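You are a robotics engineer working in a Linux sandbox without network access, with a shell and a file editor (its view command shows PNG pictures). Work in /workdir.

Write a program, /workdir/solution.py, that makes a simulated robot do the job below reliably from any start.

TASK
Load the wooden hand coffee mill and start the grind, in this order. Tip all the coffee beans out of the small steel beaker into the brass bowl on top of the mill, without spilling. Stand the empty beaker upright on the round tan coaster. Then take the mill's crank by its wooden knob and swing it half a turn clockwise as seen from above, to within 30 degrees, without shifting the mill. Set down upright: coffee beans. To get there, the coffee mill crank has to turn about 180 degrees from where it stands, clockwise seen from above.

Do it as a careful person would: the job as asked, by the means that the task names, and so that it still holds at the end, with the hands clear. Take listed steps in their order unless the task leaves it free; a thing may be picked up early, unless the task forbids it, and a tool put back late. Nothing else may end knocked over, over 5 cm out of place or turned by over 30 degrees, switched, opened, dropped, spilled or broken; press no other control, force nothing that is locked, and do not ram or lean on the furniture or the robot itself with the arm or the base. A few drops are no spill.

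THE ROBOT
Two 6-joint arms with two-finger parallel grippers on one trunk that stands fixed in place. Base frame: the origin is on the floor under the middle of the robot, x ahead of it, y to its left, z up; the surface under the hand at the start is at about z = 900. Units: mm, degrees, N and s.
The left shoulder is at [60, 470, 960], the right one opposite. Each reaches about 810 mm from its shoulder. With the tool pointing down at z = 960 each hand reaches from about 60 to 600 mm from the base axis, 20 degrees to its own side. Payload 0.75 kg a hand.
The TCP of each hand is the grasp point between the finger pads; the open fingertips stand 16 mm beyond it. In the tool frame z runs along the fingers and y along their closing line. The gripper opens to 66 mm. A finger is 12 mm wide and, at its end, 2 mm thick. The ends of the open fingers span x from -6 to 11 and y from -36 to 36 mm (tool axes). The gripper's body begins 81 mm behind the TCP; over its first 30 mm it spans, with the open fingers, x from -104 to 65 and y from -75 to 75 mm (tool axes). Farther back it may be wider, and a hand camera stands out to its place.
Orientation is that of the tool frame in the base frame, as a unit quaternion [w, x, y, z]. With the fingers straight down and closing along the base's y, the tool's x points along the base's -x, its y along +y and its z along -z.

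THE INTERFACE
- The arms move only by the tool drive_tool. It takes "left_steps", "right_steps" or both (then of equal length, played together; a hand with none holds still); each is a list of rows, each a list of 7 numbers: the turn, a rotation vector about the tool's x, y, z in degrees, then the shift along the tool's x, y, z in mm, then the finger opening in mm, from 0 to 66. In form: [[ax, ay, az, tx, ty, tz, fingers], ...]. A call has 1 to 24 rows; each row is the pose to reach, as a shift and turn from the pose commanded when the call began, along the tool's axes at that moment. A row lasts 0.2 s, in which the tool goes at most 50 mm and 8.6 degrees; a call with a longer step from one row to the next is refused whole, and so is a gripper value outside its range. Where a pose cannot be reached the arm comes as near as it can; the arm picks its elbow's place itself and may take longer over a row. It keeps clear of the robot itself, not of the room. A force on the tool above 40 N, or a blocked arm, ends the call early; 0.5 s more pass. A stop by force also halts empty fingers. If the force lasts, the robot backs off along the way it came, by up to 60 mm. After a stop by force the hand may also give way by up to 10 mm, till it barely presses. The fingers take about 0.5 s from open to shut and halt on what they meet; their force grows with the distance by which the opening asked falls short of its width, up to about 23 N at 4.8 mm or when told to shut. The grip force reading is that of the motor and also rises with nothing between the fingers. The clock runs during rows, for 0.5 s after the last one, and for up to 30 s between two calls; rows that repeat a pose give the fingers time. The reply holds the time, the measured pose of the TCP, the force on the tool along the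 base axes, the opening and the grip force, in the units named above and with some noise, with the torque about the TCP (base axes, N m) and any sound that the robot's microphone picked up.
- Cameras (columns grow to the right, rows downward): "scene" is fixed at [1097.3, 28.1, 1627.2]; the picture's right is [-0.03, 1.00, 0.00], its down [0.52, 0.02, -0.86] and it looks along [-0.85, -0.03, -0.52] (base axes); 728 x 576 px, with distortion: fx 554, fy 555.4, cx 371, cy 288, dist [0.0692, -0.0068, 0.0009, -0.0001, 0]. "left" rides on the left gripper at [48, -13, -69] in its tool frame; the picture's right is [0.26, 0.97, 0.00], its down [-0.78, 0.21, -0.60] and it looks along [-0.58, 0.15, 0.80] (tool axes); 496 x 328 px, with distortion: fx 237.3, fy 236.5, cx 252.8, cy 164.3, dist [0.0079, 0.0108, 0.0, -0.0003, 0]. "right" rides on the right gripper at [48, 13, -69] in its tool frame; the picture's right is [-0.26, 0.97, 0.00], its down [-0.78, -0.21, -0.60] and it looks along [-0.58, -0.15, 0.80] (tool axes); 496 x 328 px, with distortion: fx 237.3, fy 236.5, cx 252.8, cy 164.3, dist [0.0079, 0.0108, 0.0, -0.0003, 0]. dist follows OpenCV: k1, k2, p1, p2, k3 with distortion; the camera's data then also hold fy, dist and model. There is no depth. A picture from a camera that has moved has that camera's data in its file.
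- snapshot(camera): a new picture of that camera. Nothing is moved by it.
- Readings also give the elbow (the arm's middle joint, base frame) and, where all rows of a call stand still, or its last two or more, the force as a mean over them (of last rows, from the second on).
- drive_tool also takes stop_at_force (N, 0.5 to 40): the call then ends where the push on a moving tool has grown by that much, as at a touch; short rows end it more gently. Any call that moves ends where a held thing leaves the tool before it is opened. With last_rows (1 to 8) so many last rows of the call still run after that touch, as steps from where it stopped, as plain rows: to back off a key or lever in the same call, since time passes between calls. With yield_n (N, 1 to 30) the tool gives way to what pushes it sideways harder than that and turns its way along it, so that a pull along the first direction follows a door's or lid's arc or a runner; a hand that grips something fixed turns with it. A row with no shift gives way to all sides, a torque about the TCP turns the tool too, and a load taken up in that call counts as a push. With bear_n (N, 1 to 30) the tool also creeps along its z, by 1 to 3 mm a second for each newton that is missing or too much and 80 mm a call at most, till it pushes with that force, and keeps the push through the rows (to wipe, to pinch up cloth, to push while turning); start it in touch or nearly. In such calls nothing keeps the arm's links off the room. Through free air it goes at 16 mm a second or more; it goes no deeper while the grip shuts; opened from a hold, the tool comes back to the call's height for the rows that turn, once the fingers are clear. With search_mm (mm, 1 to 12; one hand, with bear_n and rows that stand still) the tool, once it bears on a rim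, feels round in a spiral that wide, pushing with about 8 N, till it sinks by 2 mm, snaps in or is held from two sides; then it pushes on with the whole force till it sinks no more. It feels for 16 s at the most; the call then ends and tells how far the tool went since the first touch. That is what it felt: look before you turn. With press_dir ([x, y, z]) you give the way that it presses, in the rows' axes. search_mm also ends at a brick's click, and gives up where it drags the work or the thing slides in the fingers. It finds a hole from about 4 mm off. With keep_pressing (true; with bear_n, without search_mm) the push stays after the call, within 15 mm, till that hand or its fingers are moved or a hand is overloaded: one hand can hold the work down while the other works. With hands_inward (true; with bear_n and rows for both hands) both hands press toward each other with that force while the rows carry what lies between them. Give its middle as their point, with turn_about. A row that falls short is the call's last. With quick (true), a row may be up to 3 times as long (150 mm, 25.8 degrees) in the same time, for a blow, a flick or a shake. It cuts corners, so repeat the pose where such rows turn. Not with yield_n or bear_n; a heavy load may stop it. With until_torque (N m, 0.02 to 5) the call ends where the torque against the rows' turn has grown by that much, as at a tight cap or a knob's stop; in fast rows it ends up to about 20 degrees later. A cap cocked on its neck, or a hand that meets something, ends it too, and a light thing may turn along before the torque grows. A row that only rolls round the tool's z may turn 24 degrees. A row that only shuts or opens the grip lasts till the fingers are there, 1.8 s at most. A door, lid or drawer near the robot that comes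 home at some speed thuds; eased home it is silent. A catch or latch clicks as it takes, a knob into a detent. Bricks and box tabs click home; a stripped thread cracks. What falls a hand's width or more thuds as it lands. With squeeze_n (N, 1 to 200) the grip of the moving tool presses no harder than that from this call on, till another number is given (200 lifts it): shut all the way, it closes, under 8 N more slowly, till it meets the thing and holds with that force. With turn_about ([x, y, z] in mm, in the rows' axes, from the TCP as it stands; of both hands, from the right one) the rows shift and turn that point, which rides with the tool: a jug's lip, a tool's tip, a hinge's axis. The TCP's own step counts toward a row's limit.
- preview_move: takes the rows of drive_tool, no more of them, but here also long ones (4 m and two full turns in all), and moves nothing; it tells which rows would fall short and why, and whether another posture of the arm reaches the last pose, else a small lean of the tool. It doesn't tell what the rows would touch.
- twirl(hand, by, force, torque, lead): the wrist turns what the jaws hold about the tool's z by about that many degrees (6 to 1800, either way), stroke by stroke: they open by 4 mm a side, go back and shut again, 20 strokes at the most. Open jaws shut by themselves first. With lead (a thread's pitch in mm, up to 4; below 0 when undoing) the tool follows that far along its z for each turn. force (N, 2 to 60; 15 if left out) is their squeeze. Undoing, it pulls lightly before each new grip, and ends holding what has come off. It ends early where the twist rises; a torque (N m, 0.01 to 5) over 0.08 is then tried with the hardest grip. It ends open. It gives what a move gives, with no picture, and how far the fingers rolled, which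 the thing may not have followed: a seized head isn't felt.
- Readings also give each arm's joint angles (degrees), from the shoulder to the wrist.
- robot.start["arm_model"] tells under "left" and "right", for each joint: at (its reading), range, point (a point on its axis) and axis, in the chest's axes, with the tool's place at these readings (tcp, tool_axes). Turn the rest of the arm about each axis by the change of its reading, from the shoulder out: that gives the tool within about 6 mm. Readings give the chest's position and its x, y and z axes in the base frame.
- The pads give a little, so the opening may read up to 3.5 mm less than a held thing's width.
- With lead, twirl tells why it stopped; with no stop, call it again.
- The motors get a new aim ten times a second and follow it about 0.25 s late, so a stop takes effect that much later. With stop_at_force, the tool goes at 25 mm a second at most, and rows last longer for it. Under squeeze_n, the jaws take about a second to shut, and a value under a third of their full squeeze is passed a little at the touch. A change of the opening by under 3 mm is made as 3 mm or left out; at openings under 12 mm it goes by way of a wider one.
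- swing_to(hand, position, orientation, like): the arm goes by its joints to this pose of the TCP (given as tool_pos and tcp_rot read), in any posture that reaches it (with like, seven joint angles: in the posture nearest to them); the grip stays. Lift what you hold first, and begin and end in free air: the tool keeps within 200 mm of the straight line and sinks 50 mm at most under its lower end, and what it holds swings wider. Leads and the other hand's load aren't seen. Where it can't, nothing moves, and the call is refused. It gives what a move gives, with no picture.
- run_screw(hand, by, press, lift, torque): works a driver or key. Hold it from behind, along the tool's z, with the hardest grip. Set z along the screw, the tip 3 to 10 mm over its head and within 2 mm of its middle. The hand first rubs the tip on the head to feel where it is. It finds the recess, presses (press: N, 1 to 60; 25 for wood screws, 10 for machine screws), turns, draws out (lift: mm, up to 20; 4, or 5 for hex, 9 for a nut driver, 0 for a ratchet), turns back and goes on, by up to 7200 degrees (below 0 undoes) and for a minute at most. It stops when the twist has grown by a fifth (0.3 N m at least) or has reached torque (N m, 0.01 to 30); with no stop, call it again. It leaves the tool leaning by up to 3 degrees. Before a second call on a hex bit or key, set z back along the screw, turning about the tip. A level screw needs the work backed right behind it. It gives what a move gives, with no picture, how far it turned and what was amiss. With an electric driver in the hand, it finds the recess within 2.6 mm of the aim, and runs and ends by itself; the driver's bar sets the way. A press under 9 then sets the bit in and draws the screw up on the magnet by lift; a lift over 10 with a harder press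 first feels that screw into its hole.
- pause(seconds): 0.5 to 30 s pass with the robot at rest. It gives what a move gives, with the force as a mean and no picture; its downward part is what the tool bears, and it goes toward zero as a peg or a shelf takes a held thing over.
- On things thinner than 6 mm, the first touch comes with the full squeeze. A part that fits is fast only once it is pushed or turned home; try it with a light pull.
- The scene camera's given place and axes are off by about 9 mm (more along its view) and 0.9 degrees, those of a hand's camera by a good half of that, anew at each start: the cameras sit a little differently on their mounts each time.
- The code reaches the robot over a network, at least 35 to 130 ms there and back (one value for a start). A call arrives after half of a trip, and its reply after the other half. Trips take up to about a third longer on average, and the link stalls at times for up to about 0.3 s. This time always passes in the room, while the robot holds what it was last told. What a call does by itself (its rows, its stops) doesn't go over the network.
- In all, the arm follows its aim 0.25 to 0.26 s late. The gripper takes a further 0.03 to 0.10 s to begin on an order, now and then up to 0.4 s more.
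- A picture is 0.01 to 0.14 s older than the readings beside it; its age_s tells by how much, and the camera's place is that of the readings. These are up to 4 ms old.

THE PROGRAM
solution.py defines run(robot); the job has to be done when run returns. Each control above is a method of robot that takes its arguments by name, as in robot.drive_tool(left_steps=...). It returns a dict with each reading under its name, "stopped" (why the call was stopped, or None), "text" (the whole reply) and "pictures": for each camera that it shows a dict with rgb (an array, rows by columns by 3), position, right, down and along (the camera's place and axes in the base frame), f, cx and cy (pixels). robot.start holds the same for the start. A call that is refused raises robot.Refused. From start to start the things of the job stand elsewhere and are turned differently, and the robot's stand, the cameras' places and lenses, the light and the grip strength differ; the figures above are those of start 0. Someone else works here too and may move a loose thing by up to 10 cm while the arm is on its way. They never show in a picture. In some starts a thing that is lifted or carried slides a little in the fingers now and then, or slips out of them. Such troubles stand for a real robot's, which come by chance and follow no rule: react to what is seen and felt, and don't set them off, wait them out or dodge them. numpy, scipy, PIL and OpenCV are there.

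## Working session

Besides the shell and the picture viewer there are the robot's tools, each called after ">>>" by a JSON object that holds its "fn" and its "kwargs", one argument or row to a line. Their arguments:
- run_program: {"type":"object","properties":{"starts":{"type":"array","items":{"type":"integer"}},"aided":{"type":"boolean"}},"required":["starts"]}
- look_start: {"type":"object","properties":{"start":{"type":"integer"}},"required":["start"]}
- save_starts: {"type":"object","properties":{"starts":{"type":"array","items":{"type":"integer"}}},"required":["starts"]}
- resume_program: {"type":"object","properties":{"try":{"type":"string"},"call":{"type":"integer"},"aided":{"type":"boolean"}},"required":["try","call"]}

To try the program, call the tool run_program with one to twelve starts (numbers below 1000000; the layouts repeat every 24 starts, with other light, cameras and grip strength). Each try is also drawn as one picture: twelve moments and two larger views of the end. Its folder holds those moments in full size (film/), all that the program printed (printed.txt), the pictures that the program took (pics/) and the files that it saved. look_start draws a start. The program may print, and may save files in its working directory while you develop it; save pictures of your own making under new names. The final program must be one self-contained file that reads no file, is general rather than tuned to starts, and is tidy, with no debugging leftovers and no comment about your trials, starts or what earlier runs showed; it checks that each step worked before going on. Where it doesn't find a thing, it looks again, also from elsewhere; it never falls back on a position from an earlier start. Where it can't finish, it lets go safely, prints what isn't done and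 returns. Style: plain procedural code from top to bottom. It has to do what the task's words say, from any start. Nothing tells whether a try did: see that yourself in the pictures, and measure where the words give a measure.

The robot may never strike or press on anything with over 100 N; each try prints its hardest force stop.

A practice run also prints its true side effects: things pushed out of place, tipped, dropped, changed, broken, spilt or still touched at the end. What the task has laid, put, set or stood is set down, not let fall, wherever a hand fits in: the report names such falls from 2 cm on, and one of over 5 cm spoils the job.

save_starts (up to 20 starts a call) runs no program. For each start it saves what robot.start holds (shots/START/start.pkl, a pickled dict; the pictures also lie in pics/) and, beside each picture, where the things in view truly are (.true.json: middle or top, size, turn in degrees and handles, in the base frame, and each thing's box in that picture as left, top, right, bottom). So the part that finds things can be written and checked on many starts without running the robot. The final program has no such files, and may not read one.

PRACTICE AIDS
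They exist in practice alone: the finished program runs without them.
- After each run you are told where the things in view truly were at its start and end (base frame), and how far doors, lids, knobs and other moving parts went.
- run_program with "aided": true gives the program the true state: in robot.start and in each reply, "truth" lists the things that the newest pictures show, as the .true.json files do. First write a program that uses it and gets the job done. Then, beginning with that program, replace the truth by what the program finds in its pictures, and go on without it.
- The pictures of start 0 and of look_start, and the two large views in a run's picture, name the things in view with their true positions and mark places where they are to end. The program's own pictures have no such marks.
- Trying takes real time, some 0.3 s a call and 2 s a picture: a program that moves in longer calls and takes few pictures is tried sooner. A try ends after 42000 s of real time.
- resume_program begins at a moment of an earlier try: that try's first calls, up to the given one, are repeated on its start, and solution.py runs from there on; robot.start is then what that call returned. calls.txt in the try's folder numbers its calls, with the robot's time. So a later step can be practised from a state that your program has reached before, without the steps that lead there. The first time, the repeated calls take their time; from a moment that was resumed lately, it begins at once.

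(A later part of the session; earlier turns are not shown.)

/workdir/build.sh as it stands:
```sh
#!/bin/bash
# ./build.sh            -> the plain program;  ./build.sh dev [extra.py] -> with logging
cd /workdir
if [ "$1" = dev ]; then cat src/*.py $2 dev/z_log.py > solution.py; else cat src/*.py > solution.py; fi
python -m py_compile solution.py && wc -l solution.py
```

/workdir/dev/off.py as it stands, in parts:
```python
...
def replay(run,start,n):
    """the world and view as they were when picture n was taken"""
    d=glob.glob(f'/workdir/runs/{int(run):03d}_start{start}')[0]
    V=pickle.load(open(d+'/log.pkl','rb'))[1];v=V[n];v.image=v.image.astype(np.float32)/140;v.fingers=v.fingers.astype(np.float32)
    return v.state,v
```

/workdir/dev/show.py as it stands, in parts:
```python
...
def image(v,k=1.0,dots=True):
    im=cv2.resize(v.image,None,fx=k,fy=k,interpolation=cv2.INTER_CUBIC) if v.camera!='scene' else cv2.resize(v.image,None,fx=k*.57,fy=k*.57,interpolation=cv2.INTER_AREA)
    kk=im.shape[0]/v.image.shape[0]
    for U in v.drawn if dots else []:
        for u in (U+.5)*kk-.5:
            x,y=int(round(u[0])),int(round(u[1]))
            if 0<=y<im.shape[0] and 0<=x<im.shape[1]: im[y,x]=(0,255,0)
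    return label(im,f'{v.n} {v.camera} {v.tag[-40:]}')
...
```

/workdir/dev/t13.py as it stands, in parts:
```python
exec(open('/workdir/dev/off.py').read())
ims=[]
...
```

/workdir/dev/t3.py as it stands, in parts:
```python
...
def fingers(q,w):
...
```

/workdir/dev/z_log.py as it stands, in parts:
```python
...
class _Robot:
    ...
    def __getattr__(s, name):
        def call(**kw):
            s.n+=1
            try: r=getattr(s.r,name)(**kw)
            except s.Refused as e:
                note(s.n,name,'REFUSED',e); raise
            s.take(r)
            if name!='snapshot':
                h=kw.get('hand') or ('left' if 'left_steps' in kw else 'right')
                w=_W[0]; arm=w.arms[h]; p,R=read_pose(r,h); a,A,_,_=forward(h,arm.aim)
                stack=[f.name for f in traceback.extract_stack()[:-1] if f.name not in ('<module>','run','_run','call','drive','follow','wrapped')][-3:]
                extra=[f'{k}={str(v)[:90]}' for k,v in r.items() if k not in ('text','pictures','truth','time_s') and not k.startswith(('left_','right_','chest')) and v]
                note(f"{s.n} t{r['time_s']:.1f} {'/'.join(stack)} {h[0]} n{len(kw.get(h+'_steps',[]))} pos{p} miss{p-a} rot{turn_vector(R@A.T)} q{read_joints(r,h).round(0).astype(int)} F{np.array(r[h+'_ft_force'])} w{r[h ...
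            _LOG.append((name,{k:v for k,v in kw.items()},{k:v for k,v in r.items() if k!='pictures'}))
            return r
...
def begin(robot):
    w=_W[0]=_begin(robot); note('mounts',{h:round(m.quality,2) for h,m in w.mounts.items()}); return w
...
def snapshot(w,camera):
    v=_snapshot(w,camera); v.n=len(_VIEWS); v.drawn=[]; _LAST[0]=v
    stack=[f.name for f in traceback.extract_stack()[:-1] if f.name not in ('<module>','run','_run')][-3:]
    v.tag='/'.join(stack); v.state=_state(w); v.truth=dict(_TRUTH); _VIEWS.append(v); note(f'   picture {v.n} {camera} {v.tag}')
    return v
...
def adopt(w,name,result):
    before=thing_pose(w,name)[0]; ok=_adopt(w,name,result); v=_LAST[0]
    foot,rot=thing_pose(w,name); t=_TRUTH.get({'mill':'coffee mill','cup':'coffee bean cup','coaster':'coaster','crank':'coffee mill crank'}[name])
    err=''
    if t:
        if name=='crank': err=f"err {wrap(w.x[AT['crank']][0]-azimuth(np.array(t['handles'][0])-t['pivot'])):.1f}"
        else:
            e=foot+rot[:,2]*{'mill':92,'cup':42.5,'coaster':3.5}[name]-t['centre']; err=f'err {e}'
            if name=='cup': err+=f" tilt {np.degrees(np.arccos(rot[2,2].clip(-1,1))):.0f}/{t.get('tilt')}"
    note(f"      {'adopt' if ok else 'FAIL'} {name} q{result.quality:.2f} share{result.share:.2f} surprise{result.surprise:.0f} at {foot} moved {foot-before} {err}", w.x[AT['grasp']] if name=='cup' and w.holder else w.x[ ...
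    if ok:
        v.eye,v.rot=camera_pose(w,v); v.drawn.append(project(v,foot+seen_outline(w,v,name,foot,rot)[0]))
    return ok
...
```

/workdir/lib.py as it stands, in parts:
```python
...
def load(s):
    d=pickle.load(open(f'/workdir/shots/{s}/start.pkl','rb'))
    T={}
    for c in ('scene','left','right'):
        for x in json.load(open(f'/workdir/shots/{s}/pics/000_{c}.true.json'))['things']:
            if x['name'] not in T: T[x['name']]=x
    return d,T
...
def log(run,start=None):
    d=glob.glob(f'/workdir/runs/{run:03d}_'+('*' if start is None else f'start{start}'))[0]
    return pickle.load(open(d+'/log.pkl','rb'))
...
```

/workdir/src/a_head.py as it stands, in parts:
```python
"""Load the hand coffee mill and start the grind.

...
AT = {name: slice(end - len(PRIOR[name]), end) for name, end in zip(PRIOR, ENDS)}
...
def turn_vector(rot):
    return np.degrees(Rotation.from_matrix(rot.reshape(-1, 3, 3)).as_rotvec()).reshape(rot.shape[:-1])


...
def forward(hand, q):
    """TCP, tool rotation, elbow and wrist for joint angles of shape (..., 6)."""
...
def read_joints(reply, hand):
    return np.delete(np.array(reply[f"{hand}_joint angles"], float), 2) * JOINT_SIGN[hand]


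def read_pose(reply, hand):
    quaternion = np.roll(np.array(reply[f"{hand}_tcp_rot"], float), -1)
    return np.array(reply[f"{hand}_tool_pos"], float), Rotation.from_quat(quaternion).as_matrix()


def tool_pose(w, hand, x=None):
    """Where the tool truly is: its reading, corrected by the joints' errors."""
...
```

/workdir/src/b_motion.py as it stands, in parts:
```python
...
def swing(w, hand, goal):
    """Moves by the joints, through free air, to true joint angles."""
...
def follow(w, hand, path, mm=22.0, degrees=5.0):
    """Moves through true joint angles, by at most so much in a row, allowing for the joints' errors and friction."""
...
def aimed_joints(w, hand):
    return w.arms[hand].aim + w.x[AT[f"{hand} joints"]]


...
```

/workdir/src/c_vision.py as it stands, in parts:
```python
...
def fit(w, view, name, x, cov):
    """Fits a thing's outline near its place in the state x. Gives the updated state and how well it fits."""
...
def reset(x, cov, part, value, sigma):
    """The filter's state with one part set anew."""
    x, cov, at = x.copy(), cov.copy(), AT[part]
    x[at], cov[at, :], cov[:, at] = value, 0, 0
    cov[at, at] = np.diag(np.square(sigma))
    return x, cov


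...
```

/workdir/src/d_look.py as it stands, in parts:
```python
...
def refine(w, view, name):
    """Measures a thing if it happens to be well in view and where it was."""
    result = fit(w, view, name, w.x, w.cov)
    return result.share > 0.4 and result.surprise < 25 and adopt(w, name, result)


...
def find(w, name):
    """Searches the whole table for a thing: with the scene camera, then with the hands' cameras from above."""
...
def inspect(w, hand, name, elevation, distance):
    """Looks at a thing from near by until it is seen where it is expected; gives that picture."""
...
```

View /tmp/a.png

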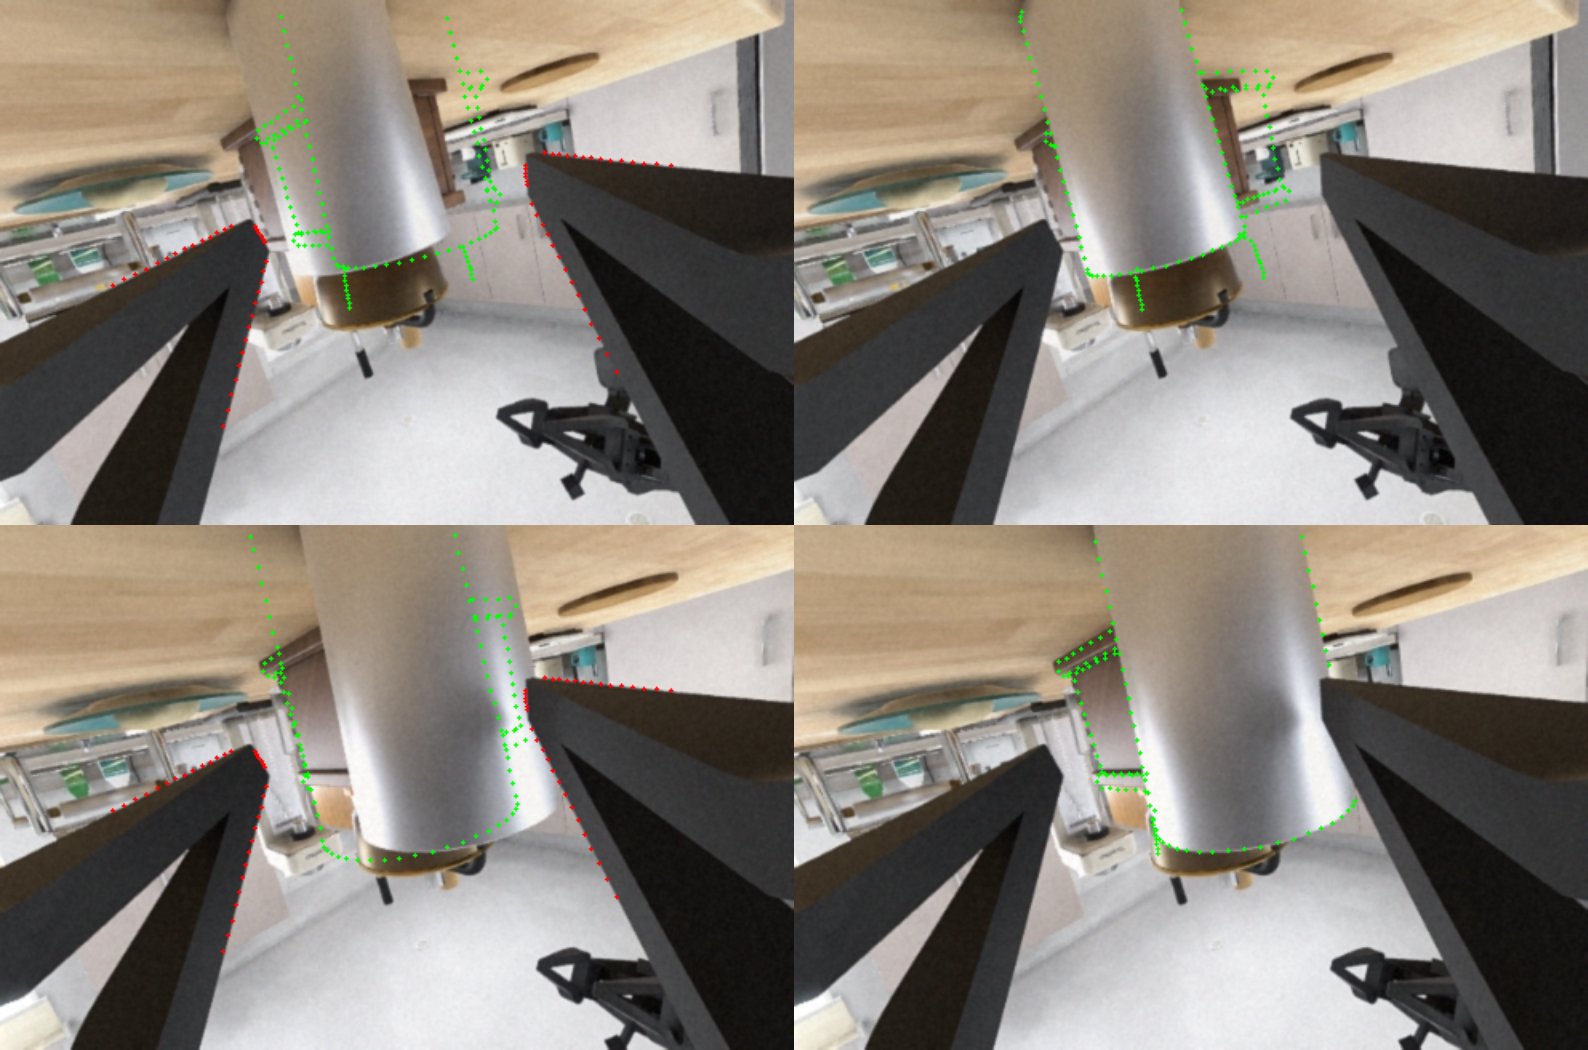

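```bash
cd /workdir && cat > dev/t14.py <<'E'
exec(open('/workdir/dev/off.py').read())
run,s=int(sys.argv[1]),int(sys.argv[2])
V=pickle.load(open(glob.glob(f'/workdir/runs/{run:03d}_start{s}')[0]+'/log.pkl','rb'))[1]
_,T=load(s%24 if s>=80 else s)
for n,v in enumerate(V):
    if v.camera=='scene': continue
    w,v=replay(run,s,n);h=v.camera;T=v.truth
    m=T['coffee mill'];x,cov=reset(w.x,w.cov,'mill',[*m['centre'][:2],m['yaw']-90],[.3,.3,.3]);x,cov=reset(x,cov,'cup',[*T['coffee bean cup']['centre'][:2],0],[.3,.3,.3])
    x,cov=reset(x,cov,f'{h} lens',0,[.05]*3);w.known={'mill','cup'}
    best=None
    for d1 in (-3,-2,-1,0,1,2,3):
        j=w.x[AT[f'{h} joints']]+[d1,0,0,0,0,0]
        a,c=reset(x,cov,f'{h} joints',j,[1,1,1,3,2,4]);Q=[]
        for name in ('mill','cup','mill','cup'):
            r=fit(w,v,name,a,c);Q.append(r.quality)
            if r.quality>.3:a,c=r.x,r.cov
        if best is None or sum(Q[2:])>best[0]:best=(sum(Q[2:]),a,c,Q)
    _,a,c,Q=best;p,R=tool_pose(w,h,a);p0,R0=read_pose(w.reply,h)
    print(n,h[0],'q',read_joints(w.reply,h),'Q',np.round(Q[2:],2).tolist(),'off',a[AT[f'{h} joints']],'sd',np.sqrt(np.diag(c))[AT[f'{h} joints']],'tool err',(p-p0)@R0,turn_vector(R0.T@R),'given',R0.T@(v.given.eye-p0))
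E
python dev/t14.py 8 0
```

```text
2 l q [ -48.4   16.1   48.9   -9.9   65.8 -144.8] Q [0.67, 0.81] off [ 0.8 -0.1  0.1 -1.9  0.5 -0.7] sd [0.3 0.4 0.7 0.4 0.4 0.4] tool err [-2.1 -0.9 -0.9] [-1.2  0.3 -2.1] given [ 48.1 -12.2 -68.9]
3 r q [ 42.1 -13.3  98.4   7.5  83.7  -8. ] Q [0.59, 0.92] off [ 1.6  0.  -0.2 -2.6 -1.3  0.1] sd [0.3 0.2 0.3 0.2 0.3 0.4] tool err [-4.7 -0.4 -0.2] [ 2.4 -1.  -1.7] given [ 47.8  11.4 -69.6]
4 r q [ 47.2 -21.8 155.7   1.3 -19.7   2.2] Q [0.73, 0.83] off [ 3.2  0.   0.6 -3.3 -2.8  0.7] sd [0.3 0.2 0.2 1.3 0.5 1.1] tool err [-3.2 23.8 -1.9] [-4.3 -2.  -3.7] given [ 47.9  11.1 -69.4]
5 r q [ 42.7 -13.2 151.8  -6.2 -24.4   6.4] Q [0.46, 0.85] off [ 0.5  0.2  0.4 -6.8 -2.9  2.2] sd [0.3 0.2 0.2 1.  0.5 0.8] tool err [-3.8 15.2 -0.8] [-3.8 -1.9 -4.1] given [ 47.8  11.6 -69.2]
6 r q [ 45.3 -13.3  98.7   5.1  83.5  13.7] Q [0.6, 0.9] off [ 1.7 -0.  -0.2 -2.7 -1.4  0.2] sd [0.3 0.2 0.3 0.2 0.3 0.4] tool err [-4.9  1.6 -0.5] [ 1.9 -2.  -1.7] given [ 47.6  10.8 -69.4]
7 r q [ 46.8 -21.5 155.6   1.9 -19.9   0.1] Q [0.72, 0.85] off [ 3.   0.1  0.5 -4.4 -2.7  1.6] sd [0.3 0.2 0.2 1.3 0.5 1. ] tool err [-3.7 23.9 -1.7] [-4.4 -2.1 -3.6] given [ 47.8  11.3 -69.1]
8 r q [ 42.3 -13.4 151.8  -7.2 -24.3   7. ] Q [0.47, 0.9] off [ 1.2 -0.1  0.3 -4.1 -2.   0.6] sd [0.3 0.2 0.2 1.1 0.5 0.9] tool err [-3.8 15.3 -1.1] [-3.2 -1.6 -3.7] given [ 48.   11.4 -69.6]
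9 r q [ 45.3 -13.5  98.9   5.4  83.3  13.2] Q [0.58, 0.87] off [ 1.8 -0.  -0.2 -2.8 -1.4  0.5] sd [0.3 0.2 0.3 0.2 0.3 0.4] tool err [-4.8  2.  -0.2] [ 2.  -2.  -1.6] given [ 47.8  11.2 -69.5]
10 r q [ 46.7 -21.4 155.7   1.8 -20.2   0.1] Q [0.75, 0.85] off [ 3.   0.   0.5 -4.3 -2.7  1.5] sd [0.3 0.2 0.2 1.2 0.5 1. ] tool err [-3.9 23.9 -1.9] [-4.4 -2.1 -3.6] given [ 47.7  11.6 -69.6]
11 r q [ 42.8 -13.2 151.7  -5.4 -24.4   5.4] Q [0.48, 0.87] off [ 0.8 -0.1  0.1 -6.  -1.7  1.8] sd [0.3 0.2 0.2 1.1 0.5 0.9] tool err [-4.4 15.1 -0.9] [-3.5 -1.4 -3.9] given [ 47.9  11.3 -69.9]
12 r q [ 45.3 -13.5  98.9   5.3  83.2  13.3] Q [0.59, 0.88] off [ 1.8  0.  -0.2 -2.8 -1.4  0.5] sd [0.3 0.2 0.3 0.2 0.3 0.4] tool err [-5.   1.9 -0.4] [ 2.  -1.9 -1.6] given [ 47.4  11.1 -69.7]
13 r q [ 46.6 -21.5 155.6   1.1 -20.    0.4] Q [0.74, 0.87] off [ 2.8  0.1  0.5 -4.9 -2.8  2.1] sd [0.3 0.2 0.2 1.3 0.5 1.1] tool err [-3.8 23.5 -1.6] [-4.5 -2.1 -3.6] given [ 47.9  11.3 -69.4]
14 r q [ 42.6 -13.1 151.8  -6.  -24.7   5.8] Q [0.49, 0.86] off [ 0.9 -0.1 -0.  -5.7 -1.6  1.7] sd [0.3 0.2 0.2 1.1 0.5 0.9] tool err [-4.4 15.3 -0.4] [-3.5 -1.3 -3.8] given [ 47.9  11.5 -69.5]
15 r q [ 45.3 -13.7  99.    5.4  83.2  13.2] Q [0.58, 0.89] off [ 1.7 -0.  -0.2 -2.8 -1.4  0.4] sd [0.3 0.2 0.3 0.2 0.3 0.4] tool err [-4.7  1.7 -0.5] [ 2.  -2.  -1.7] given [ 47.7  11.4 -69.6]
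16 r q [ 46.4 -21.5 155.4   0.1 -19.4   1.5] Q [0.78, 0.84] off [ 3.   0.1  0.5 -4.6 -2.7  1.9] sd [0.3 0.2 0.2 1.3 0.5 1.1] tool err [-3.5 24.  -1.5] [-4.5 -2.  -3.5] given [ 47.9  11.7 -69.4]
17 r q [ 42.6 -13.3 151.7  -6.1 -24.3   6. ] Q [0.43, 0.84] off [ 0.6 -0.1 -0.1 -7.  -1.5  2.6] sd [0.3 0.2 0.2 1.1 0.5 0.9] tool err [-4.4 14.8 -0.5] [-3.7 -1.2 -3.9] given [ 48.   11.2 -69.4]
18 r q [ 45.4 -13.5  98.9   5.   83.2  13.6] Q [0.59, 0.88] off [ 1.7 -0.1 -0.1 -2.7 -1.5  0.3] sd [0.3 0.2 0.3 0.2 0.3 0.4] tool err [-4.7  1.6 -0.3] [ 1.9 -2.  -1.7] given [ 47.7  11.6 -69.4]
19 r q [ 46.6 -21.5 155.7   1.9 -20.   -0.3] Q [0.77, 0.85] off [ 3.3  0.1  0.6 -3.9 -3.   1.4] sd [0.3 0.2 0.2 1.2 0.5 1. ] tool err [-3.7 24.7 -1.8] [-4.5 -2.2 -3.5] given [ 48.1  11.3 -69.4]
20 r q [ 42.4 -13.5 151.8  -6.3 -24.1   5.8] Q [0.47, 0.9] off [ 2.3 -0.2  0.5  0.2 -2.1 -2.8] sd [0.3 0.2 0.2 1.1 0.5 0.9] tool err [-4.  15.4 -1.8] [-2.2 -1.8 -3.5] given [ 47.9  11.1 -69.5]
```

```bash
cd /workdir && cat > dev/x_play.py <<'E'

def run(robot):
    w = begin(robot)
    for name in ("mill", "cup"):
        find(w, name)
    hand = "right"
    inspect(w, hand, "mill", 45, 280)
    arm = w.arms[hand]
    q0 = aimed_joints(w, hand)
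    for joint, steps in ((0, [3, 2.5, 2, 1.5, 1, 0, -1, -3, -2.5, -2, -1.5, -1, 0, 1, 3]), (3, [6, 4, 2, 0, -6, -4, -2, 0]), (5, [6, 3, 0, -6, -3, 0])):
        for d in steps:
            follow(w, hand, (q0 + d * np.eye(6)[joint])[None], mm=4, degrees=1)
            snapshot(w, hand)
    for d in (12, 0, -12, 0, 4, 0, -4, 0):
        swing(w, hand, q0 + d * np.eye(6)[0])
        snapshot(w, hand)
    w.reply = w.robot.pause(seconds=2)
    snapshot(w, hand)
E
sed -i "s/if f.name not in ('<module>','run','_run'/if f.name not in ('_run_module_as_main','_run_code','<module>','run','_run'/" dev/z_log.py
sed -i "s/'truth','time_s') and not k.startswith(('left_','right_','chest'))/'truth','time_s') and not k.startswith(('left','right','chest'))/" dev/z_log.py
./build.sh dev dev/x_play.py
```

```text
1183 solution.py
```

>>> {"fn": "run_program", "kwargs": {
  "starts": [0,4],
  "aided": true
}}

```text
start 0: the program ran to its end; ended at 52 s after 80 calls; force stops 0; side effects: none; picture: runs/009_start0/film.png
truly, at the start (base frame, mm): coffee bean cup middle [333.0, -164.0, 943.0], turned 158.0 degrees; coffee mill middle [470.0, -63.0, 992.0], turned 90.0 degrees; coaster middle [398.0, 158.0, 903.0], turned -1.0 degrees; coffee mill crank middle [505.0, -21.0, 1113.0], turned to 40.0 degrees (shut 0.0, open 360.0); egg cup middle [330.0, -613.0, 924.0], turned 90.0 degrees; water jug middle [581.0, -392.0, 975.0], turned -100.0 degrees; kitchen scale tare button middle [569.0, 345.0, 919.0], slid to -0.0 (shut 0.0, open 2.0); wooden spoon middle [560.0, -640.0, 908.0], turned -87.0 degrees; kitchen scale middle [655.0, 400.0, 909.0], turned -90.0 degrees
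truly, at the end (base frame, mm): coffee bean cup middle [333.0, -164.0, 943.0], turned 158.0 degrees; coffee mill middle [470.0, -63.0, 992.0], turned 90.0 degrees; coaster middle [398.0, 158.0, 903.0], turned -1.0 degrees; coffee mill crank middle [505.0, -21.0, 1113.0], turned to 40.0 degrees (shut 0.0, open 360.0); coffee grounds box middle [486.0, -63.0, 940.0], turned 90.0 degrees; water jug middle [581.0, -392.0, 975.0], turned -100.0 degrees; pasta dough middle [645.0, -180.0, 917.0], turned -90.0 degrees; dough plate middle [645.0, -180.0, 908.0], turned -90.0 degrees; kitchen scale tare button middle [569.0, 345.0, 919.0], slid to -0.0 (shut 0.0, open 2.0); kitchen scale middle [655.0, 400.0, 909.0], turned -90.0 degrees; juice glass middle [725.0, -10.0, 943.0], turned -90.0 degrees
truly, parts that move: coffee mill crank turns from 0 (shut) to 360 (open) degrees: 40 at the start, 40 to 40 on the way, 40 at the end; kitchen scale tare button slides from 0 (shut) to 2 (open) mm: -0 at the start, -0 to -0 on the way, -0 at the end

start 4: the program ran to its end; ended at 51 s after 80 calls; force stops 0; side effects: none; picture: runs/009_start4/film.png
truly, at the start (base frame, mm): coffee bean cup middle [327.0, -223.0, 943.0], turned 170.0 degrees; coffee mill middle [411.0, -54.0, 992.0], turned 68.0 degrees; coaster middle [374.0, 183.0, 903.0], turned -138.0 degrees; coffee mill crank middle [459.0, -28.0, 1113.0], turned to 40.0 degrees (shut 0.0, open 360.0); egg cup middle [330.0, -551.0, 924.0], turned 90.0 degrees; water jug middle [581.0, -392.0, 975.0], turned -100.0 degrees; kitchen scale tare button middle [569.0, 345.0, 919.0], slid to -0.0 (shut 0.0, open 2.0); wooden spoon middle [560.0, -640.0, 908.0], turned -87.0 degrees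; kitchen scale middle [655.0, 400.0, 909.0], turned -90.0 degrees
truly, at the end (base frame, mm): coffee bean cup middle [327.0, -223.0, 943.0], turned 170.0 degrees; coffee mill middle [411.0, -54.0, 992.0], turned 68.0 degrees; coaster middle [374.0, 183.0, 903.0], turned -138.0 degrees; coffee mill crank middle [459.0, -28.0, 1113.0], turned to 40.0 degrees (shut 0.0, open 360.0); kitchen scale tare button middle [569.0, 345.0, 919.0], slid to -0.0 (shut 0.0, open 2.0); water jug middle [581.0, -392.0, 975.0], turned -100.0 degrees; pasta dough middle [645.0, -180.0, 917.0], turned -90.0 degrees; dough plate middle [645.0, -180.0, 908.0], turned -90.0 degrees; kitchen scale middle [655.0, 400.0, 909.0], turned -90.0 degrees
truly, parts that move: coffee mill crank turns from 0 (shut) to 360 (open) degrees: 40 at the start, 40 to 40 on the way, 40 at the end; kitchen scale tare button slides from 0 (shut) to 2 (open) mm: -0 at the start, -0 to -0 on the way, -0 at the end
```

```bash
cd /workdir && cat > dev/t15.py <<'E'
exec(open('/workdir/dev/off.py').read())
np.set_printoptions(precision=2)
run=int(sys.argv[1])
def torques(h,r):
    q=read_joints(r,h);p,R,_,_=forward(h,q+np.vstack([np.zeros(6),.01*np.eye(6)]))
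    return ((p[1:]-p[0])@r[h+'_ft_force']/1000+np.radians(turn_vector(R[1:]@R[0].T))@r[h+'_ft_torque'])/np.radians(.01)
for s in map(int,sys.argv[2:]):
  V=pickle.load(open(glob.glob(f'/workdir/runs/{run:03d}_start{s}')[0]+'/log.pkl','rb'))[1]
  base=None
  for n,v in enumerate(V):
    if v.camera=='scene' or n<3: continue
    w=v.state;v.image=v.image.astype(np.float32)/140;v.fingers=v.fingers.astype(np.float32);h=v.camera
    if base is None:
        x,cov=w.x,w.cov
        for k in range(3):
            r=fit(w,v,'mill',x,cov);x=r.x
        base=x,read_joints(w.reply,h)
    x,cov=base[0],np.zeros_like(w.cov);best=None
    for d1 in (-1.5,0,1.5):
        a,c=reset(x,cov,f'{h} joints',x[AT[f'{h} joints']]+[d1,0,0,0,0,0],[3,.2,.2,1,.5,1])
        r=fit(w,v,'mill',a,c)
        if best is None or r.quality>best.quality:best=r
    print(n,'dq',read_joints(w.reply,h)-base[1],'q%.2f'%best.quality,'doff',(best.x-x)[AT[f'{h} joints']],'tau',torques(h,w.reply)[[0,3,5]])
E
python dev/t15.py 9 0 4
```

```text
3 dq [0. 0. 0. 0. 0. 0.] q0.58 doff [ 0.01 -0.    0.   -0.01  0.   -0.  ] tau [ 0.07 -0.36 -0.03]
4 dq [-0.2  0.   0.  -0.2  0.   0. ] q0.59 doff [-0.09  0.02  0.    0.12 -0.05 -0.03] tau [ 0.93  0.14 -0.03]
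5 dq [-1.   0.  -0.1  0.1  0.  -0.1] q0.59 doff [-0.02 -0.    0.   -0.03 -0.   -0.03] tau [0.35 0.07 0.06]
6 dq [-1.3  0.1 -0.1 -0.1  0.  -0.2] q0.58 doff [-0.04  0.01  0.01  0.06  0.03 -0.16] tau [ 0.28  0.15 -0.01]
7 dq [-1.9  0.1 -0.1 -0.1  0.3 -0.2] q0.59 doff [ 0.02  0.    0.01 -0.06  0.03  0.05] tau [0.86 0.05 0.03]
8 dq [-2.9  0.1 -0.2  0.   0.4 -0.2] q0.59 doff [ 0.04  0.02  0.01 -0.14 -0.01  0.02] tau [ 0.89 -0.05  0.  ]
9 dq [-4.   0.1 -0.1  0.  -0.1 -0.3] q0.61 doff [ 0.01 -0.   -0.   -0.04 -0.04  0.08] tau [0.48 0.46 0.  ]
10 dq [-5.8  0.2 -0.2 -0.1  0.1 -0.4] q0.56 doff [-0.02  0.02 -0.   -0.09 -0.08 -0.1 ] tau [ 0.41  0.28 -0.  ]
11 dq [-5.7  0.2 -0.1  0.  -0.3 -0.4] q0.56 doff [ 0.04 -0.   -0.   -0.11 -0.02 -0.1 ] tau [-0.22  0.14  0.04]
12 dq [-5.   0.2 -0.1  0.  -0.1 -0.1] q0.55 doff [-0.05 -0.   -0.    0.02  0.02  0.06] tau [ 0.33 -0.08 -0.02]
13 dq [-4.3  0.2 -0.1 -0.3 -0.1  0. ] q0.59 doff [ 0.03 -0.01 -0.01 -0.07 -0.04  0.17] tau [-0.63 -0.09 -0.02]
14 dq [-4.1  0.2 -0.1  0.1 -0.1  0. ] q0.58 doff [ 0.06  0.01  0.   -0.13 -0.02  0.22] tau [-0.69 -0.2   0.02]
15 dq [-3.1  0.1 -0.1 -0.1 -0.2  0. ] q0.57 doff [-0.01  0.01  0.   -0.08  0.03 -0.08] tau [-0.33 -0.11  0.01]
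16 dq [-2.   0.1 -0.1 -0.1  0.1  0. ] q0.58 doff [ 0.04  0.01  0.   -0.06 -0.02  0.03] tau [ 0.03 -0.46 -0.01]
17 dq [-0.1  0.1 -0.1 -0.1  0.  -0.1] q0.57 doff [-0.03  0.01  0.    0.01 -0.04  0.03] tau [-0.13 -0.09  0.03]
18 dq [-2.9  0.2 -0.3  5.8  0.1 -0.1] q0.56 doff [-0.04 -0.02  0.01  0.02  0.12 -0.17] tau [ 1.14 -0.07  0.05]
19 dq [-3.   0.2  0.1  3.5 -0.3 -0.2] q0.60 doff [-0.03  0.02  0.01  0.06  0.01  0.05] tau [-0.2   0.43 -0.02]
20 dq [-3.   0.2  0.1  1.5 -0.2 -0.2] q0.59 doff [ 0.02  0.01  0.   -0.03  0.02  0.12] tau [-0.04 -0.29  0.02]
21 dq [-3.   0.2  0.  -0.4 -0.2 -0.2] q0.59 doff [-0.    0.02  0.01 -0.07 -0.03  0.03] tau [0.3  0.13 0.01]
22 dq [-3.1  0.2 -0.1 -6.   0.  -0.2] q0.58 doff [ 0.04  0.01 -0.   -0.04 -0.06  0.26] tau [ 0.52  0.32 -0.01]
23 dq [-3.1  0.2 -0.1 -4.   0.2 -0.2] q0.60 doff [ 0.01 -0.   -0.01  0.07 -0.02  0.2 ] tau [ 0.41 -0.02  0.01]
24 dq [-3.1  0.2 -0.1 -2.3 -0.1 -0.2] q0.58 doff [-0.04 -0.01 -0.01  0.1   0.    0.02] tau [0.06 0.1  0.01]
25 dq [-3.1  0.2 -0.1 -0.2 -0.1 -0.1] q0.58 doff [-0.05  0.01  0.    0.03 -0.04 -0.09] tau [-0.11 -0.34  0.03]
26 dq [-3.1  0.2 -0.2 -0.1  0.   6.1] q0.58 doff [-0.04  0.02  0.01  0.    0.01 -0.05] tau [ 0.38 -0.13 -0.01]
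27 dq [-3.1  0.2 -0.2  0.1 -0.1  2.9] q0.58 doff [ 0.02  0.01  0.   -0.05 -0.05 -0.03] tau [0.43 0.02 0.05]
28 dq [-3.1  0.2 -0.2  0.1 -0.3 -0.2] q0.58 doff [-0.    0.01  0.    0.04  0.   -0.12] tau [-0.06  0.19  0.01]
29 dq [-3.1  0.2 -0.1  0.1 -0.1 -6.1] q0.57 doff [ 0.    0.    0.    0.02 -0.02  0.08] tau [-0.27 -0.05  0.02]
30 dq [-3.1  0.3 -0.2 -0.1  0.1 -2.7] q0.57 doff [ 0.03  0.01 -0.   -0.07 -0.05 -0.06] tau [-0.06 -0.35  0.02]
31 dq [-3.1  0.3 -0.2 -0.1  0.   0.1] q0.59 doff [-0.01  0.02  0.01  0.   -0.03  0.06] tau [-0.89 -0.24 -0.02]
32 dq [ 8.8  0.   0.1  0.2 -0.1  0.4] q0.62 doff [ 0.02 -0.03 -0.01 -0.02  0.05  0.  ] tau [ 0.12 -0.44 -0.02]
33 dq [-2.9  0.3 -0.3  0.1  0.1  0.4] q0.59 doff [ 0.03  0.01  0.01 -0.08 -0.02  0.09] tau [-0.28 -0.15  0.02]
34 dq [-14.8   0.5  -0.7  -0.1   0.2   0.4] q0.60 doff [ 0.16  0.02 -0.02 -0.43 -0.28 -0.26] tau [-0.14  0.21 -0.02]
35 dq [-3.1  0.3 -0.2  0.  -0.1  0.3] q0.59 doff [ 0.06  0.   -0.   -0.06 -0.05  0.  ] tau [-0.58 -0.15  0.04]
36 dq [ 1.   0.2 -0.2  0.  -0.2  0.4] q0.58 doff [-0.    0.    0.    0.02 -0.04  0.12] tau [-0.52  0.07 -0.02]
37 dq [-2.9  0.3 -0.4  0.   0.3  0.4] q0.59 doff [ 0.    0.01  0.01 -0.1  -0.03  0.16] tau [ 0.41 -0.19  0.05]
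38 dq [-6.8  0.4 -0.4 -0.1  0.   0.4] q0.58 doff [-0.06 -0.   -0.01 -0.15 -0.06 -0.64] tau [ 0.33  0.09 -0.01]
39 dq [-3.1  0.3 -0.3 -0.1 -0.1  0.4] q0.58 doff [-0.04 -0.01 -0.    0.03  0.01 -0.26] tau [-0.75 -0.27 -0.02]
40 dq [-3.   0.3 -0.2 -0.1 -0.1  0.4] q0.59 doff [-0.    0.02  0.    0.05 -0.02  0.17] tau [-0.47 -0.04  0.  ]
3 dq [0. 0. 0. 0. 0. 0.] q0.55 doff [ 0.21 -0.07 -0.03 -0.19 -0.1   0.42] tau [ 0.52 -0.68  0.03]
4 dq [-0.5  0.   0.   0.3  0.   0. ] q0.54 doff [ 0.28 -0.08 -0.03 -0.26 -0.08  0.41] tau [ 0.75  0.07 -0.01]
5 dq [-1.   0.1  0.   0.3 -0.1  0. ] q0.54 doff [ 0.3  -0.09 -0.03 -0.3  -0.08  0.51] tau [ 1.03 -0.04  0.06]
6 dq [-1.3  0.1  0.   0.3 -0.1  0. ] q0.55 doff [-0.04  0.   -0.   -0.02  0.02 -0.06] tau [0.82 0.09 0.02]
7 dq [-1.9  0.1 -0.1  0.3 -0.1  0. ] q0.55 doff [ 0.01  0.06  0.03 -0.04  0.01  0.16] tau [ 0.78 -0.23  0.04]
8 dq [-3.   0.1 -0.1  0.3 -0.1 -0.2] q0.55 doff [ 0.14 -0.02 -0.01 -0.18 -0.04  0.14] tau [ 0.87 -0.05  0.03]
9 dq [-3.9  0.1 -0.1  0.2 -0.1 -0.1] q0.54 doff [ 0.06  0.08  0.02 -0.18 -0.06 -0.1 ] tau [ 1.02 -0.03 -0.02]
10 dq [-5.8  0.1 -0.1  0.1 -0.2  0. ] q0.52 doff [ 0.37  0.06  0.   -0.66 -0.23  0.08] tau [ 0.79  0.25 -0.02]
11 dq [-5.4  0.1 -0.1  0.  -0.1  0.2] q0.52 doff [ 0.24 -0.1  -0.04 -0.3   0.    0.08] tau [ 0.31 -0.24 -0.03]
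12 dq [-4.8  0.1 -0.1  0.1 -0.2  0.2] q0.52 doff [ 0.22 -0.04 -0.02 -0.21  0.01 -0.12] tau [-0.54  0.26 -0.03]
13 dq [-4.5  0.1 -0.1  0.1 -0.2  0.2] q0.55 doff [ 0.14  0.07  0.02 -0.23 -0.06 -0.  ] tau [-0.68  0.09  0.06]
14 dq [-4.   0.1 -0.1  0.1 -0.2 -0.1] q0.53 doff [ 0.2   0.09  0.03 -0.24 -0.05 -0.02] tau [-0.01 -0.38  0.02]
15 dq [-2.9  0.2 -0.1  0.  -0.3  0. ] q0.56 doff [ 0.22  0.02  0.   -0.22 -0.06  0.14] tau [-0.09  0.24  0.03]
16 dq [-1.9  0.2 -0.1  0.  -0.3  0. ] q0.55 doff [ 0.18 -0.01 -0.   -0.18 -0.02  0.14] tau [-0.43  0.04  0.07]
17 dq [-0.1  0.2  0.   0.2 -0.3  0. ] q0.55 doff [ 0.2  -0.04 -0.01 -0.12 -0.04  0.39] tau [-0.96 -0.03  0.03]
18 dq [-3.   0.2  0.   6.1 -0.4 -0.1] q0.56 doff [ 0.09  0.05  0.02 -0.15 -0.03  0.1 ] tau [ 0.9  -0.13  0.04]
19 dq [-3.1  0.2  0.   3.9 -0.4  0.1] q0.54 doff [-0.02  0.08  0.04  0.06  0.02  0.12] tau [0.55 0.05 0.01]
20 dq [-3.1  0.2  0.1  1.9 -0.4 -0.1] q0.54 doff [ 0.07  0.07  0.03 -0.04 -0.02  0.18] tau [0.   0.65 0.02]
21 dq [-3.1  0.2  0.1 -0.1 -0.4  0. ] q0.52 doff [ 0.22  0.01  0.   -0.22 -0.1  -0.02] tau [0.17 0.33 0.01]
22 dq [-3.1  0.2  0.  -6.1 -0.3  0. ] q0.53 doff [ 0.29 -0.05 -0.03 -0.38  0.02 -0.17] tau [0.4  0.03 0.06]
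23 dq [-3.1  0.2  0.  -4.3 -0.4 -0.1] q0.54 doff [ 0.36 -0.03 -0.03 -0.44 -0.04 -0.12] tau [ 0.2  -0.36 -0.03]
24 dq [-3.1  0.2  0.  -2.2 -0.4 -0.1] q0.54 doff [ 0.08  0.07  0.02 -0.13 -0.04 -0.06] tau [ 0.24 -0.13  0.02]
25 dq [-3.1  0.2  0.  -0.5 -0.4 -0.1] q0.53 doff [ 0.22 -0.01 -0.   -0.26 -0.04  0.06] tau [ 0.07 -0.29 -0.09]
26 dq [-3.1  0.2  0.   0.1 -0.3  5.8] q0.53 doff [ 0.02  0.07  0.03 -0.08 -0.05  0.2 ] tau [-0.36  0.29 -0.01]
27 dq [-3.1  0.2  0.1  0.1 -0.5  2.4] q0.53 doff [ 0.16 -0.02 -0.   -0.17 -0.07  0.17] tau [ 0.35  0.   -0.  ]
28 dq [-3.1  0.3  0.   0.2 -0.2 -0.3] q0.53 doff [ 0.06  0.07  0.02 -0.16 -0.11  0.1 ] tau [-0.18 -0.09  0.04]
29 dq [-3.1  0.3  0.   0.2 -0.3 -6.7] q0.53 doff [ 0.29 -0.04 -0.02 -0.38 -0.02  0.08] tau [0.37 0.15 0.03]
30 dq [-3.1  0.3  0.   0.2 -0.5 -3.3] q0.53 doff [ 0.23 -0.01 -0.01 -0.26 -0.04  0.09] tau [ 0.05  0.3  -0.06]
31 dq [-3.1  0.3  0.1  0.2 -0.5 -0.3] q0.53 doff [ 0.28 -0.   -0.01 -0.34 -0.03  0.09] tau [ 0.63  0.14 -0.04]
32 dq [ 8.8  0.3  0.   0.2 -0.2 -0.1] q0.51 doff [-0.09 -0.06 -0.02  0.24 -0.02  0.12] tau [-0.34 -0.01 -0.05]
33 dq [-2.7  0.3  0.   0.  -0.3  0. ] q0.54 doff [ 0.14  0.01 -0.   -0.1  -0.06  0.16] tau [ 0.69 -0.23  0.05]
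34 dq [-14.8   0.3   0.    0.1  -0.3  -0.1] q0.57 doff [ 0.56  0.03 -0.03 -0.81 -0.3   0.26] tau [ 0.53 -0.11  0.02]
35 dq [-3.1  0.3  0.   0.2 -0.3 -0.2] q0.53 doff [ 0.17  0.03  0.01 -0.18 -0.05  0.05] tau [-0.32 -0.05 -0.03]
36 dq [ 1.   0.3  0.   0.1 -0.3 -0.1] q0.55 doff [ 0.21 -0.07 -0.02 -0.19 -0.03  0.46] tau [-0.07  0.06 -0.01]
37 dq [-2.8  0.3  0.   0.  -0.3  0. ] q0.55 doff [ 0.12  0.01  0.01 -0.1  -0.01  0.22] tau [ 0.51 -0.23  0.05]
38 dq [-6.8  0.3  0.   0.  -0.3  0. ] q0.52 doff [ 0.38  0.06  0.01 -0.58 -0.19  0.02] tau [-0.12  0.09 -0.02]
39 dq [-3.   0.3  0.   0.  -0.3  0. ] q0.54 doff [ 0.27 -0.01 -0.   -0.31 -0.04  0.11] tau [-0.17 -0.21 -0.01]
40 dq [-2.9  0.3 -0.1  0.  -0.3  0. ] q0.52 doff [ 0.19 -0.01  0.   -0.18 -0.04  0.23] tau [-0.35 -0.23  0.03]
```

```bash
cd /workdir && cat > dev/x_play.py <<'E'

def run(robot):
    w = begin(robot)
    for name in ("mill", "cup"):
        find(w, name)
    hand = "right"
    view = inspect(w, hand, "cup", 55, 240)
    refine(w, view, "mill")
    off = w.x[AT["right joints"]]
    A = np.array([48, -47, 158, 4, 4, 0.]) + off
    B = np.array([47.2, -21.8, 155.7, 1.3, -19.7, 2.2]) + off
    swing(w, hand, A); snapshot(w, hand)
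    swing(w, hand, B); snapshot(w, hand)
    w.reply = w.robot.pause(seconds=2); snapshot(w, hand)
    for joint, steps in ((0, [-1, -2, -3, -4, -6, -4, -2, 0, 2, 4, 0]), (3, [-3, -6, -9, -3, 0, 5, 0]), (5, [6, -6, 0]), (1, [-4, -8, 0])):
        for d in steps:
            follow(w, hand, (B + d * np.eye(6)[joint])[None], mm=4, degrees=1)
            snapshot(w, hand)
E
./build.sh dev dev/x_play.py
```

```text
1183 solution.py
```

>>> {"fn": "run_program", "kwargs": {
  "starts": [0],
  "aided": true
}}

```text
start 0: the program ran to its end; ended at 50 s after 58 calls; force stops 0; side effects: none; picture: runs/010_start0/film.png
truly, at the start (base frame, mm): coffee bean cup middle [333.0, -164.0, 943.0], turned 158.0 degrees; coffee mill middle [470.0, -63.0, 992.0], turned 90.0 degrees; coaster middle [398.0, 158.0, 903.0], turned -1.0 degrees; coffee mill crank middle [505.0, -21.0, 1113.0], turned to 40.0 degrees (shut 0.0, open 360.0); egg cup middle [330.0, -613.0, 924.0], turned 90.0 degrees; water jug middle [581.0, -392.0, 975.0], turned -100.0 degrees; kitchen scale tare button middle [569.0, 345.0, 919.0], slid to -0.0 (shut 0.0, open 2.0); wooden spoon middle [560.0, -640.0, 908.0], turned -87.0 degrees; kitchen scale middle [655.0, 400.0, 909.0], turned -90.0 degrees
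truly, at the end (base frame, mm): coffee bean cup middle [333.0, -164.0, 943.0], turned 158.0 degrees; coffee mill middle [470.0, -63.0, 992.0], turned 90.0 degrees; coaster middle [398.0, 158.0, 903.0], turned -1.0 degrees; coffee mill crank middle [505.0, -21.0, 1113.0], turned to 40.0 degrees (shut 0.0, open 360.0); coffee grounds box middle [486.0, -63.0, 940.0], turned 90.0 degrees; water jug middle [581.0, -392.0, 975.0], turned -100.0 degrees; pasta dough middle [645.0, -180.0, 917.0], turned -90.0 degrees; dough plate middle [645.0, -180.0, 908.0], turned -90.0 degrees; kitchen scale tare button middle [569.0, 345.0, 919.0], slid to -0.0 (shut 0.0, open 2.0); egg cup middle [330.0, -613.0, 924.0], turned 90.0 degrees; kitchen scale middle [655.0, 400.0, 909.0], turned -90.0 degrees
truly, parts that move: coffee mill crank turns from 0 (shut) to 360 (open) degrees: 40 at the start, 40 to 40 on the way, 40 at the end; kitchen scale tare button slides from 0 (shut) to 2 (open) mm: -0 at the start, -0 to -0 on the way, -0 at the end
```

```bash
cd /workdir && python dev/t14.py 10 0 | cut -c1-200 | sed 's/sd \[[^]]*\]//; s/given.*//'
```

```text
2 r q [ 42.1 -12.1  97.2   7.4  83.9  -7.8] Q [0.6, 0.91] off [ 1.5 -0.  -0.2 -2.5 -1.4  0.1]  tool err [-4.8 -0.3 -0.1] [ 2.4 -1.1 -1.7] 
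3 r q [ 48.3 -47.1 157.6   3.8   4.5   0.2] Q [0.75, 0.83] off [ 1.3 -0.2  0.5 -1.6 -2.4 -0.6]  tool err [-4.3  5.8 -0.7] [-1.  -2.1 -2.7] 
4 r q [ 46.7 -22.1 155.7  -0.7 -19.4   4. ] Q [0.7, 0.79] off [ 3.2  0.1  0.4 -4.6 -2.5  2. ]  tool err [-2.6 25.5 -1.5] [-4.8 -1.7 -3.5] 
5 r q [ 46.9 -22.  155.4   0.4 -19.4   3.1] Q [0.7, 0.82] off [ 2.1 -0.   0.5  0.  -2.5 -2.4]  tool err [-4.  12.7 -1.3] [-2.  -2.  -3.2] 
6 r q [ 46.  -21.6 155.4  -0.2 -19.9   3.5] Q [0.66, 0.86] off [ 2.2  0.   0.5  0.2 -2.5 -2.5]  tool err [-4.  13.2 -1.1] [-2.  -2.  -3.1] 
7 r q [ 45.2 -21.6 155.3   0.6 -20.    2.8] Q [0.67, 0.8] off [ 2.4  0.1  0.4  1.4 -2.5 -3.7]  tool err [-4.2 12.8 -0.8] [-1.7 -2.  -3.3] 
8 r q [ 44.  -21.5 155.3  -0.1 -20.    3.4] Q [0.69, 0.88] off [ 2.2 -0.   0.5  0.5 -2.6 -2.9]  tool err [-3.8 12.8 -1.3] [-1.9 -2.  -3.2] 
9 r q [ 43.2 -21.5 155.2   0.8 -19.9   2.7] Q [0.74, 0.88] off [ 2.6  0.1  0.5  2.  -2.7 -4.1]  tool err [-3.6 12.9 -1.1] [-1.6 -2.  -3.3] 
10 r q [ 41.3 -21.5 155.2   2.  -20.1   1.5] Q [0.76, 0.9] off [ 2.4 -0.   0.6  1.1 -2.8 -3.2]  tool err [-3.7 12.9 -1.6] [-1.8 -2.1 -3.2] 
11 r q [ 43.1 -21.5 155.2   0.9 -20.1   2.6] Q [0.71, 0.85] off [ 2.1  0.1  0.5  0.3 -2.7 -2.7]  tool err [-3.7 12.6 -1.1] [-1.9 -2.  -3.2] 
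12 r q [ 44.9 -21.5 155.3   0.1 -20.1   3.3] Q [0.64, 0.81] off [ 2.5  0.1  0.4  1.7 -2.5 -3.9]  tool err [-4.  13.2 -0.7] [-1.7 -1.9 -3.3] 
13 r q [ 47.2 -21.6 155.3   1.2 -20.1   2.4] Q [0.72, 0.84] off [ 2.4  0.   0.5  0.7 -2.7 -2.9]  tool err [-4.  13.4 -1.4] [-1.9 -2.1 -3.1] 
14 r q [ 49.1 -21.6 155.3   1.2 -20.1   2.3] Q [0.68, 0.83] off [ 2.1  0.   0.5  0.  -2.6 -2.4]  tool err [-4.1 12.9 -1.2] [-2.  -2.  -3.2] 
15 r q [ 51.6 -21.7 155.3   1.7 -20.    1.8] Q [0.73, 0.82] off [ 1.8  0.2  0.4 -1.6 -2.6 -0.9]  tool err [-4.1 12.9 -0.7] [-2.3 -2.  -3.1] 
16 r q [ 47.4 -21.5 155.2   1.6 -20.1   1.8] Q [0.72, 0.84] off [ 2.   0.   0.4 -0.2 -2.5 -2.4]  tool err [-4.2 12.3 -1. ] [-1.9 -2.  -3.3] 
17 r q [ 46.9 -21.5 155.2  -2.3 -20.    2.7] Q [0.69, 0.83] off [ 2.   0.1  0.5 -0.4 -2.6 -2. ]  tool err [-4.4 13.2 -1. ] [-2.1 -2.1 -3.2] 
18 r q [ 46.9 -21.5 155.2  -4.8 -20.1   2.2] Q [0.7, 0.84] off [ 2.1  0.   0.6  0.1 -2.6 -2.6]  tool err [-4.8 13.  -1.2] [-2.  -2.2 -3.3] 
19 r q [ 46.6 -21.5 155.1  -9.2 -20.1   3.7] Q [0.73, 0.84] off [ 1.9 -0.   0.5 -0.4 -2.5 -2.1]  tool err [-5.3 13.1 -1. ] [-2.1 -2.1 -3.2] 
20 r q [ 46.7 -21.5 155.1  -2.1 -20.    2.9] Q [0.7, 0.87] off [ 2.2 -0.   0.5  0.3 -2.6 -2.7]  tool err [-4.3 13.2 -1.3] [-2.  -2.1 -3.2] 
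21 r q [ 46.7 -21.3 155.1  -0.3 -20.2   3.9] Q [0.71, 0.85] off [ 1.9 -0.   0.6 -0.5 -2.7 -2. ]  tool err [-3.7 12.7 -1.4] [-2.1 -2.1 -3.2] 
22 r q [ 47.1 -21.3 155.1   6.3 -20.    2.4] Q [0.71, 0.81] off [ 2.3 -0.1  0.5  0.4 -2.6 -2.6]  tool err [-3.2 12.9 -1.6] [-2.  -1.9 -3.1] 
23 r q [ 47.  -21.3 155.1   0.2 -20.4   3.3] Q [0.68, 0.84] off [ 2.1 -0.   0.5 -0.2 -2.6 -2.2]  tool err [-3.8 13.1 -1.3] [-2.1 -2.  -3.2] 
24 r q [ 47.4 -21.3 155.1   2.8 -20.    6.9] Q [0.68, 0.77] off [ 2.2  0.   0.5  0.3 -2.6 -2.6]  tool err [-2.7 12.8 -1.1] [-2.  -1.8 -3.1] 
25 r q [ 47.1 -21.3 155.    0.6 -20.1  -3.6] Q [0.65, 0.85] off [ 2.1  0.   0.5 -0.5 -2.7 -1.9]  tool err [-5.7 12.8 -1.2] [-1.9 -2.3 -3.1] 
26 r q [ 46.9 -21.3 155.    0.  -20.    3.3] Q [0.68, 0.85] off [ 2.3 -0.   0.5  0.6 -2.7 -2.8]  tool err [-4.  13.3 -1.4] [-2.  -2.1 -3.1] 
27 r q [ 46.9 -25.9 155.1   1.2 -19.8   2.2] Q [0.61, 0.85] off [ 2.3  0.1  0.4  1.  -2.5 -3.5]  tool err [-3.9 12.8 -0.8] [-1.9 -1.9 -3.3] 
28 r q [ 46.9 -29.8 155.1   1.2 -19.8   2.2] Q [0.74, 0.72] off [ 1.3  0.1  1.1 -2.4 -3.8 -0.9]  tool err [-2.6 11.2 -2.2] [-2.3 -2.5 -3.4] 
29 r q [ 47.  -21.8 155.1   0.2 -20.1   3.1] Q [0.71, 0.82] off [ 2.1 -0.   0.5 -0.  -2.5 -2.4]  tool err [-3.9 13.  -1.3] [-2.  -2.  -3.2] 
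```

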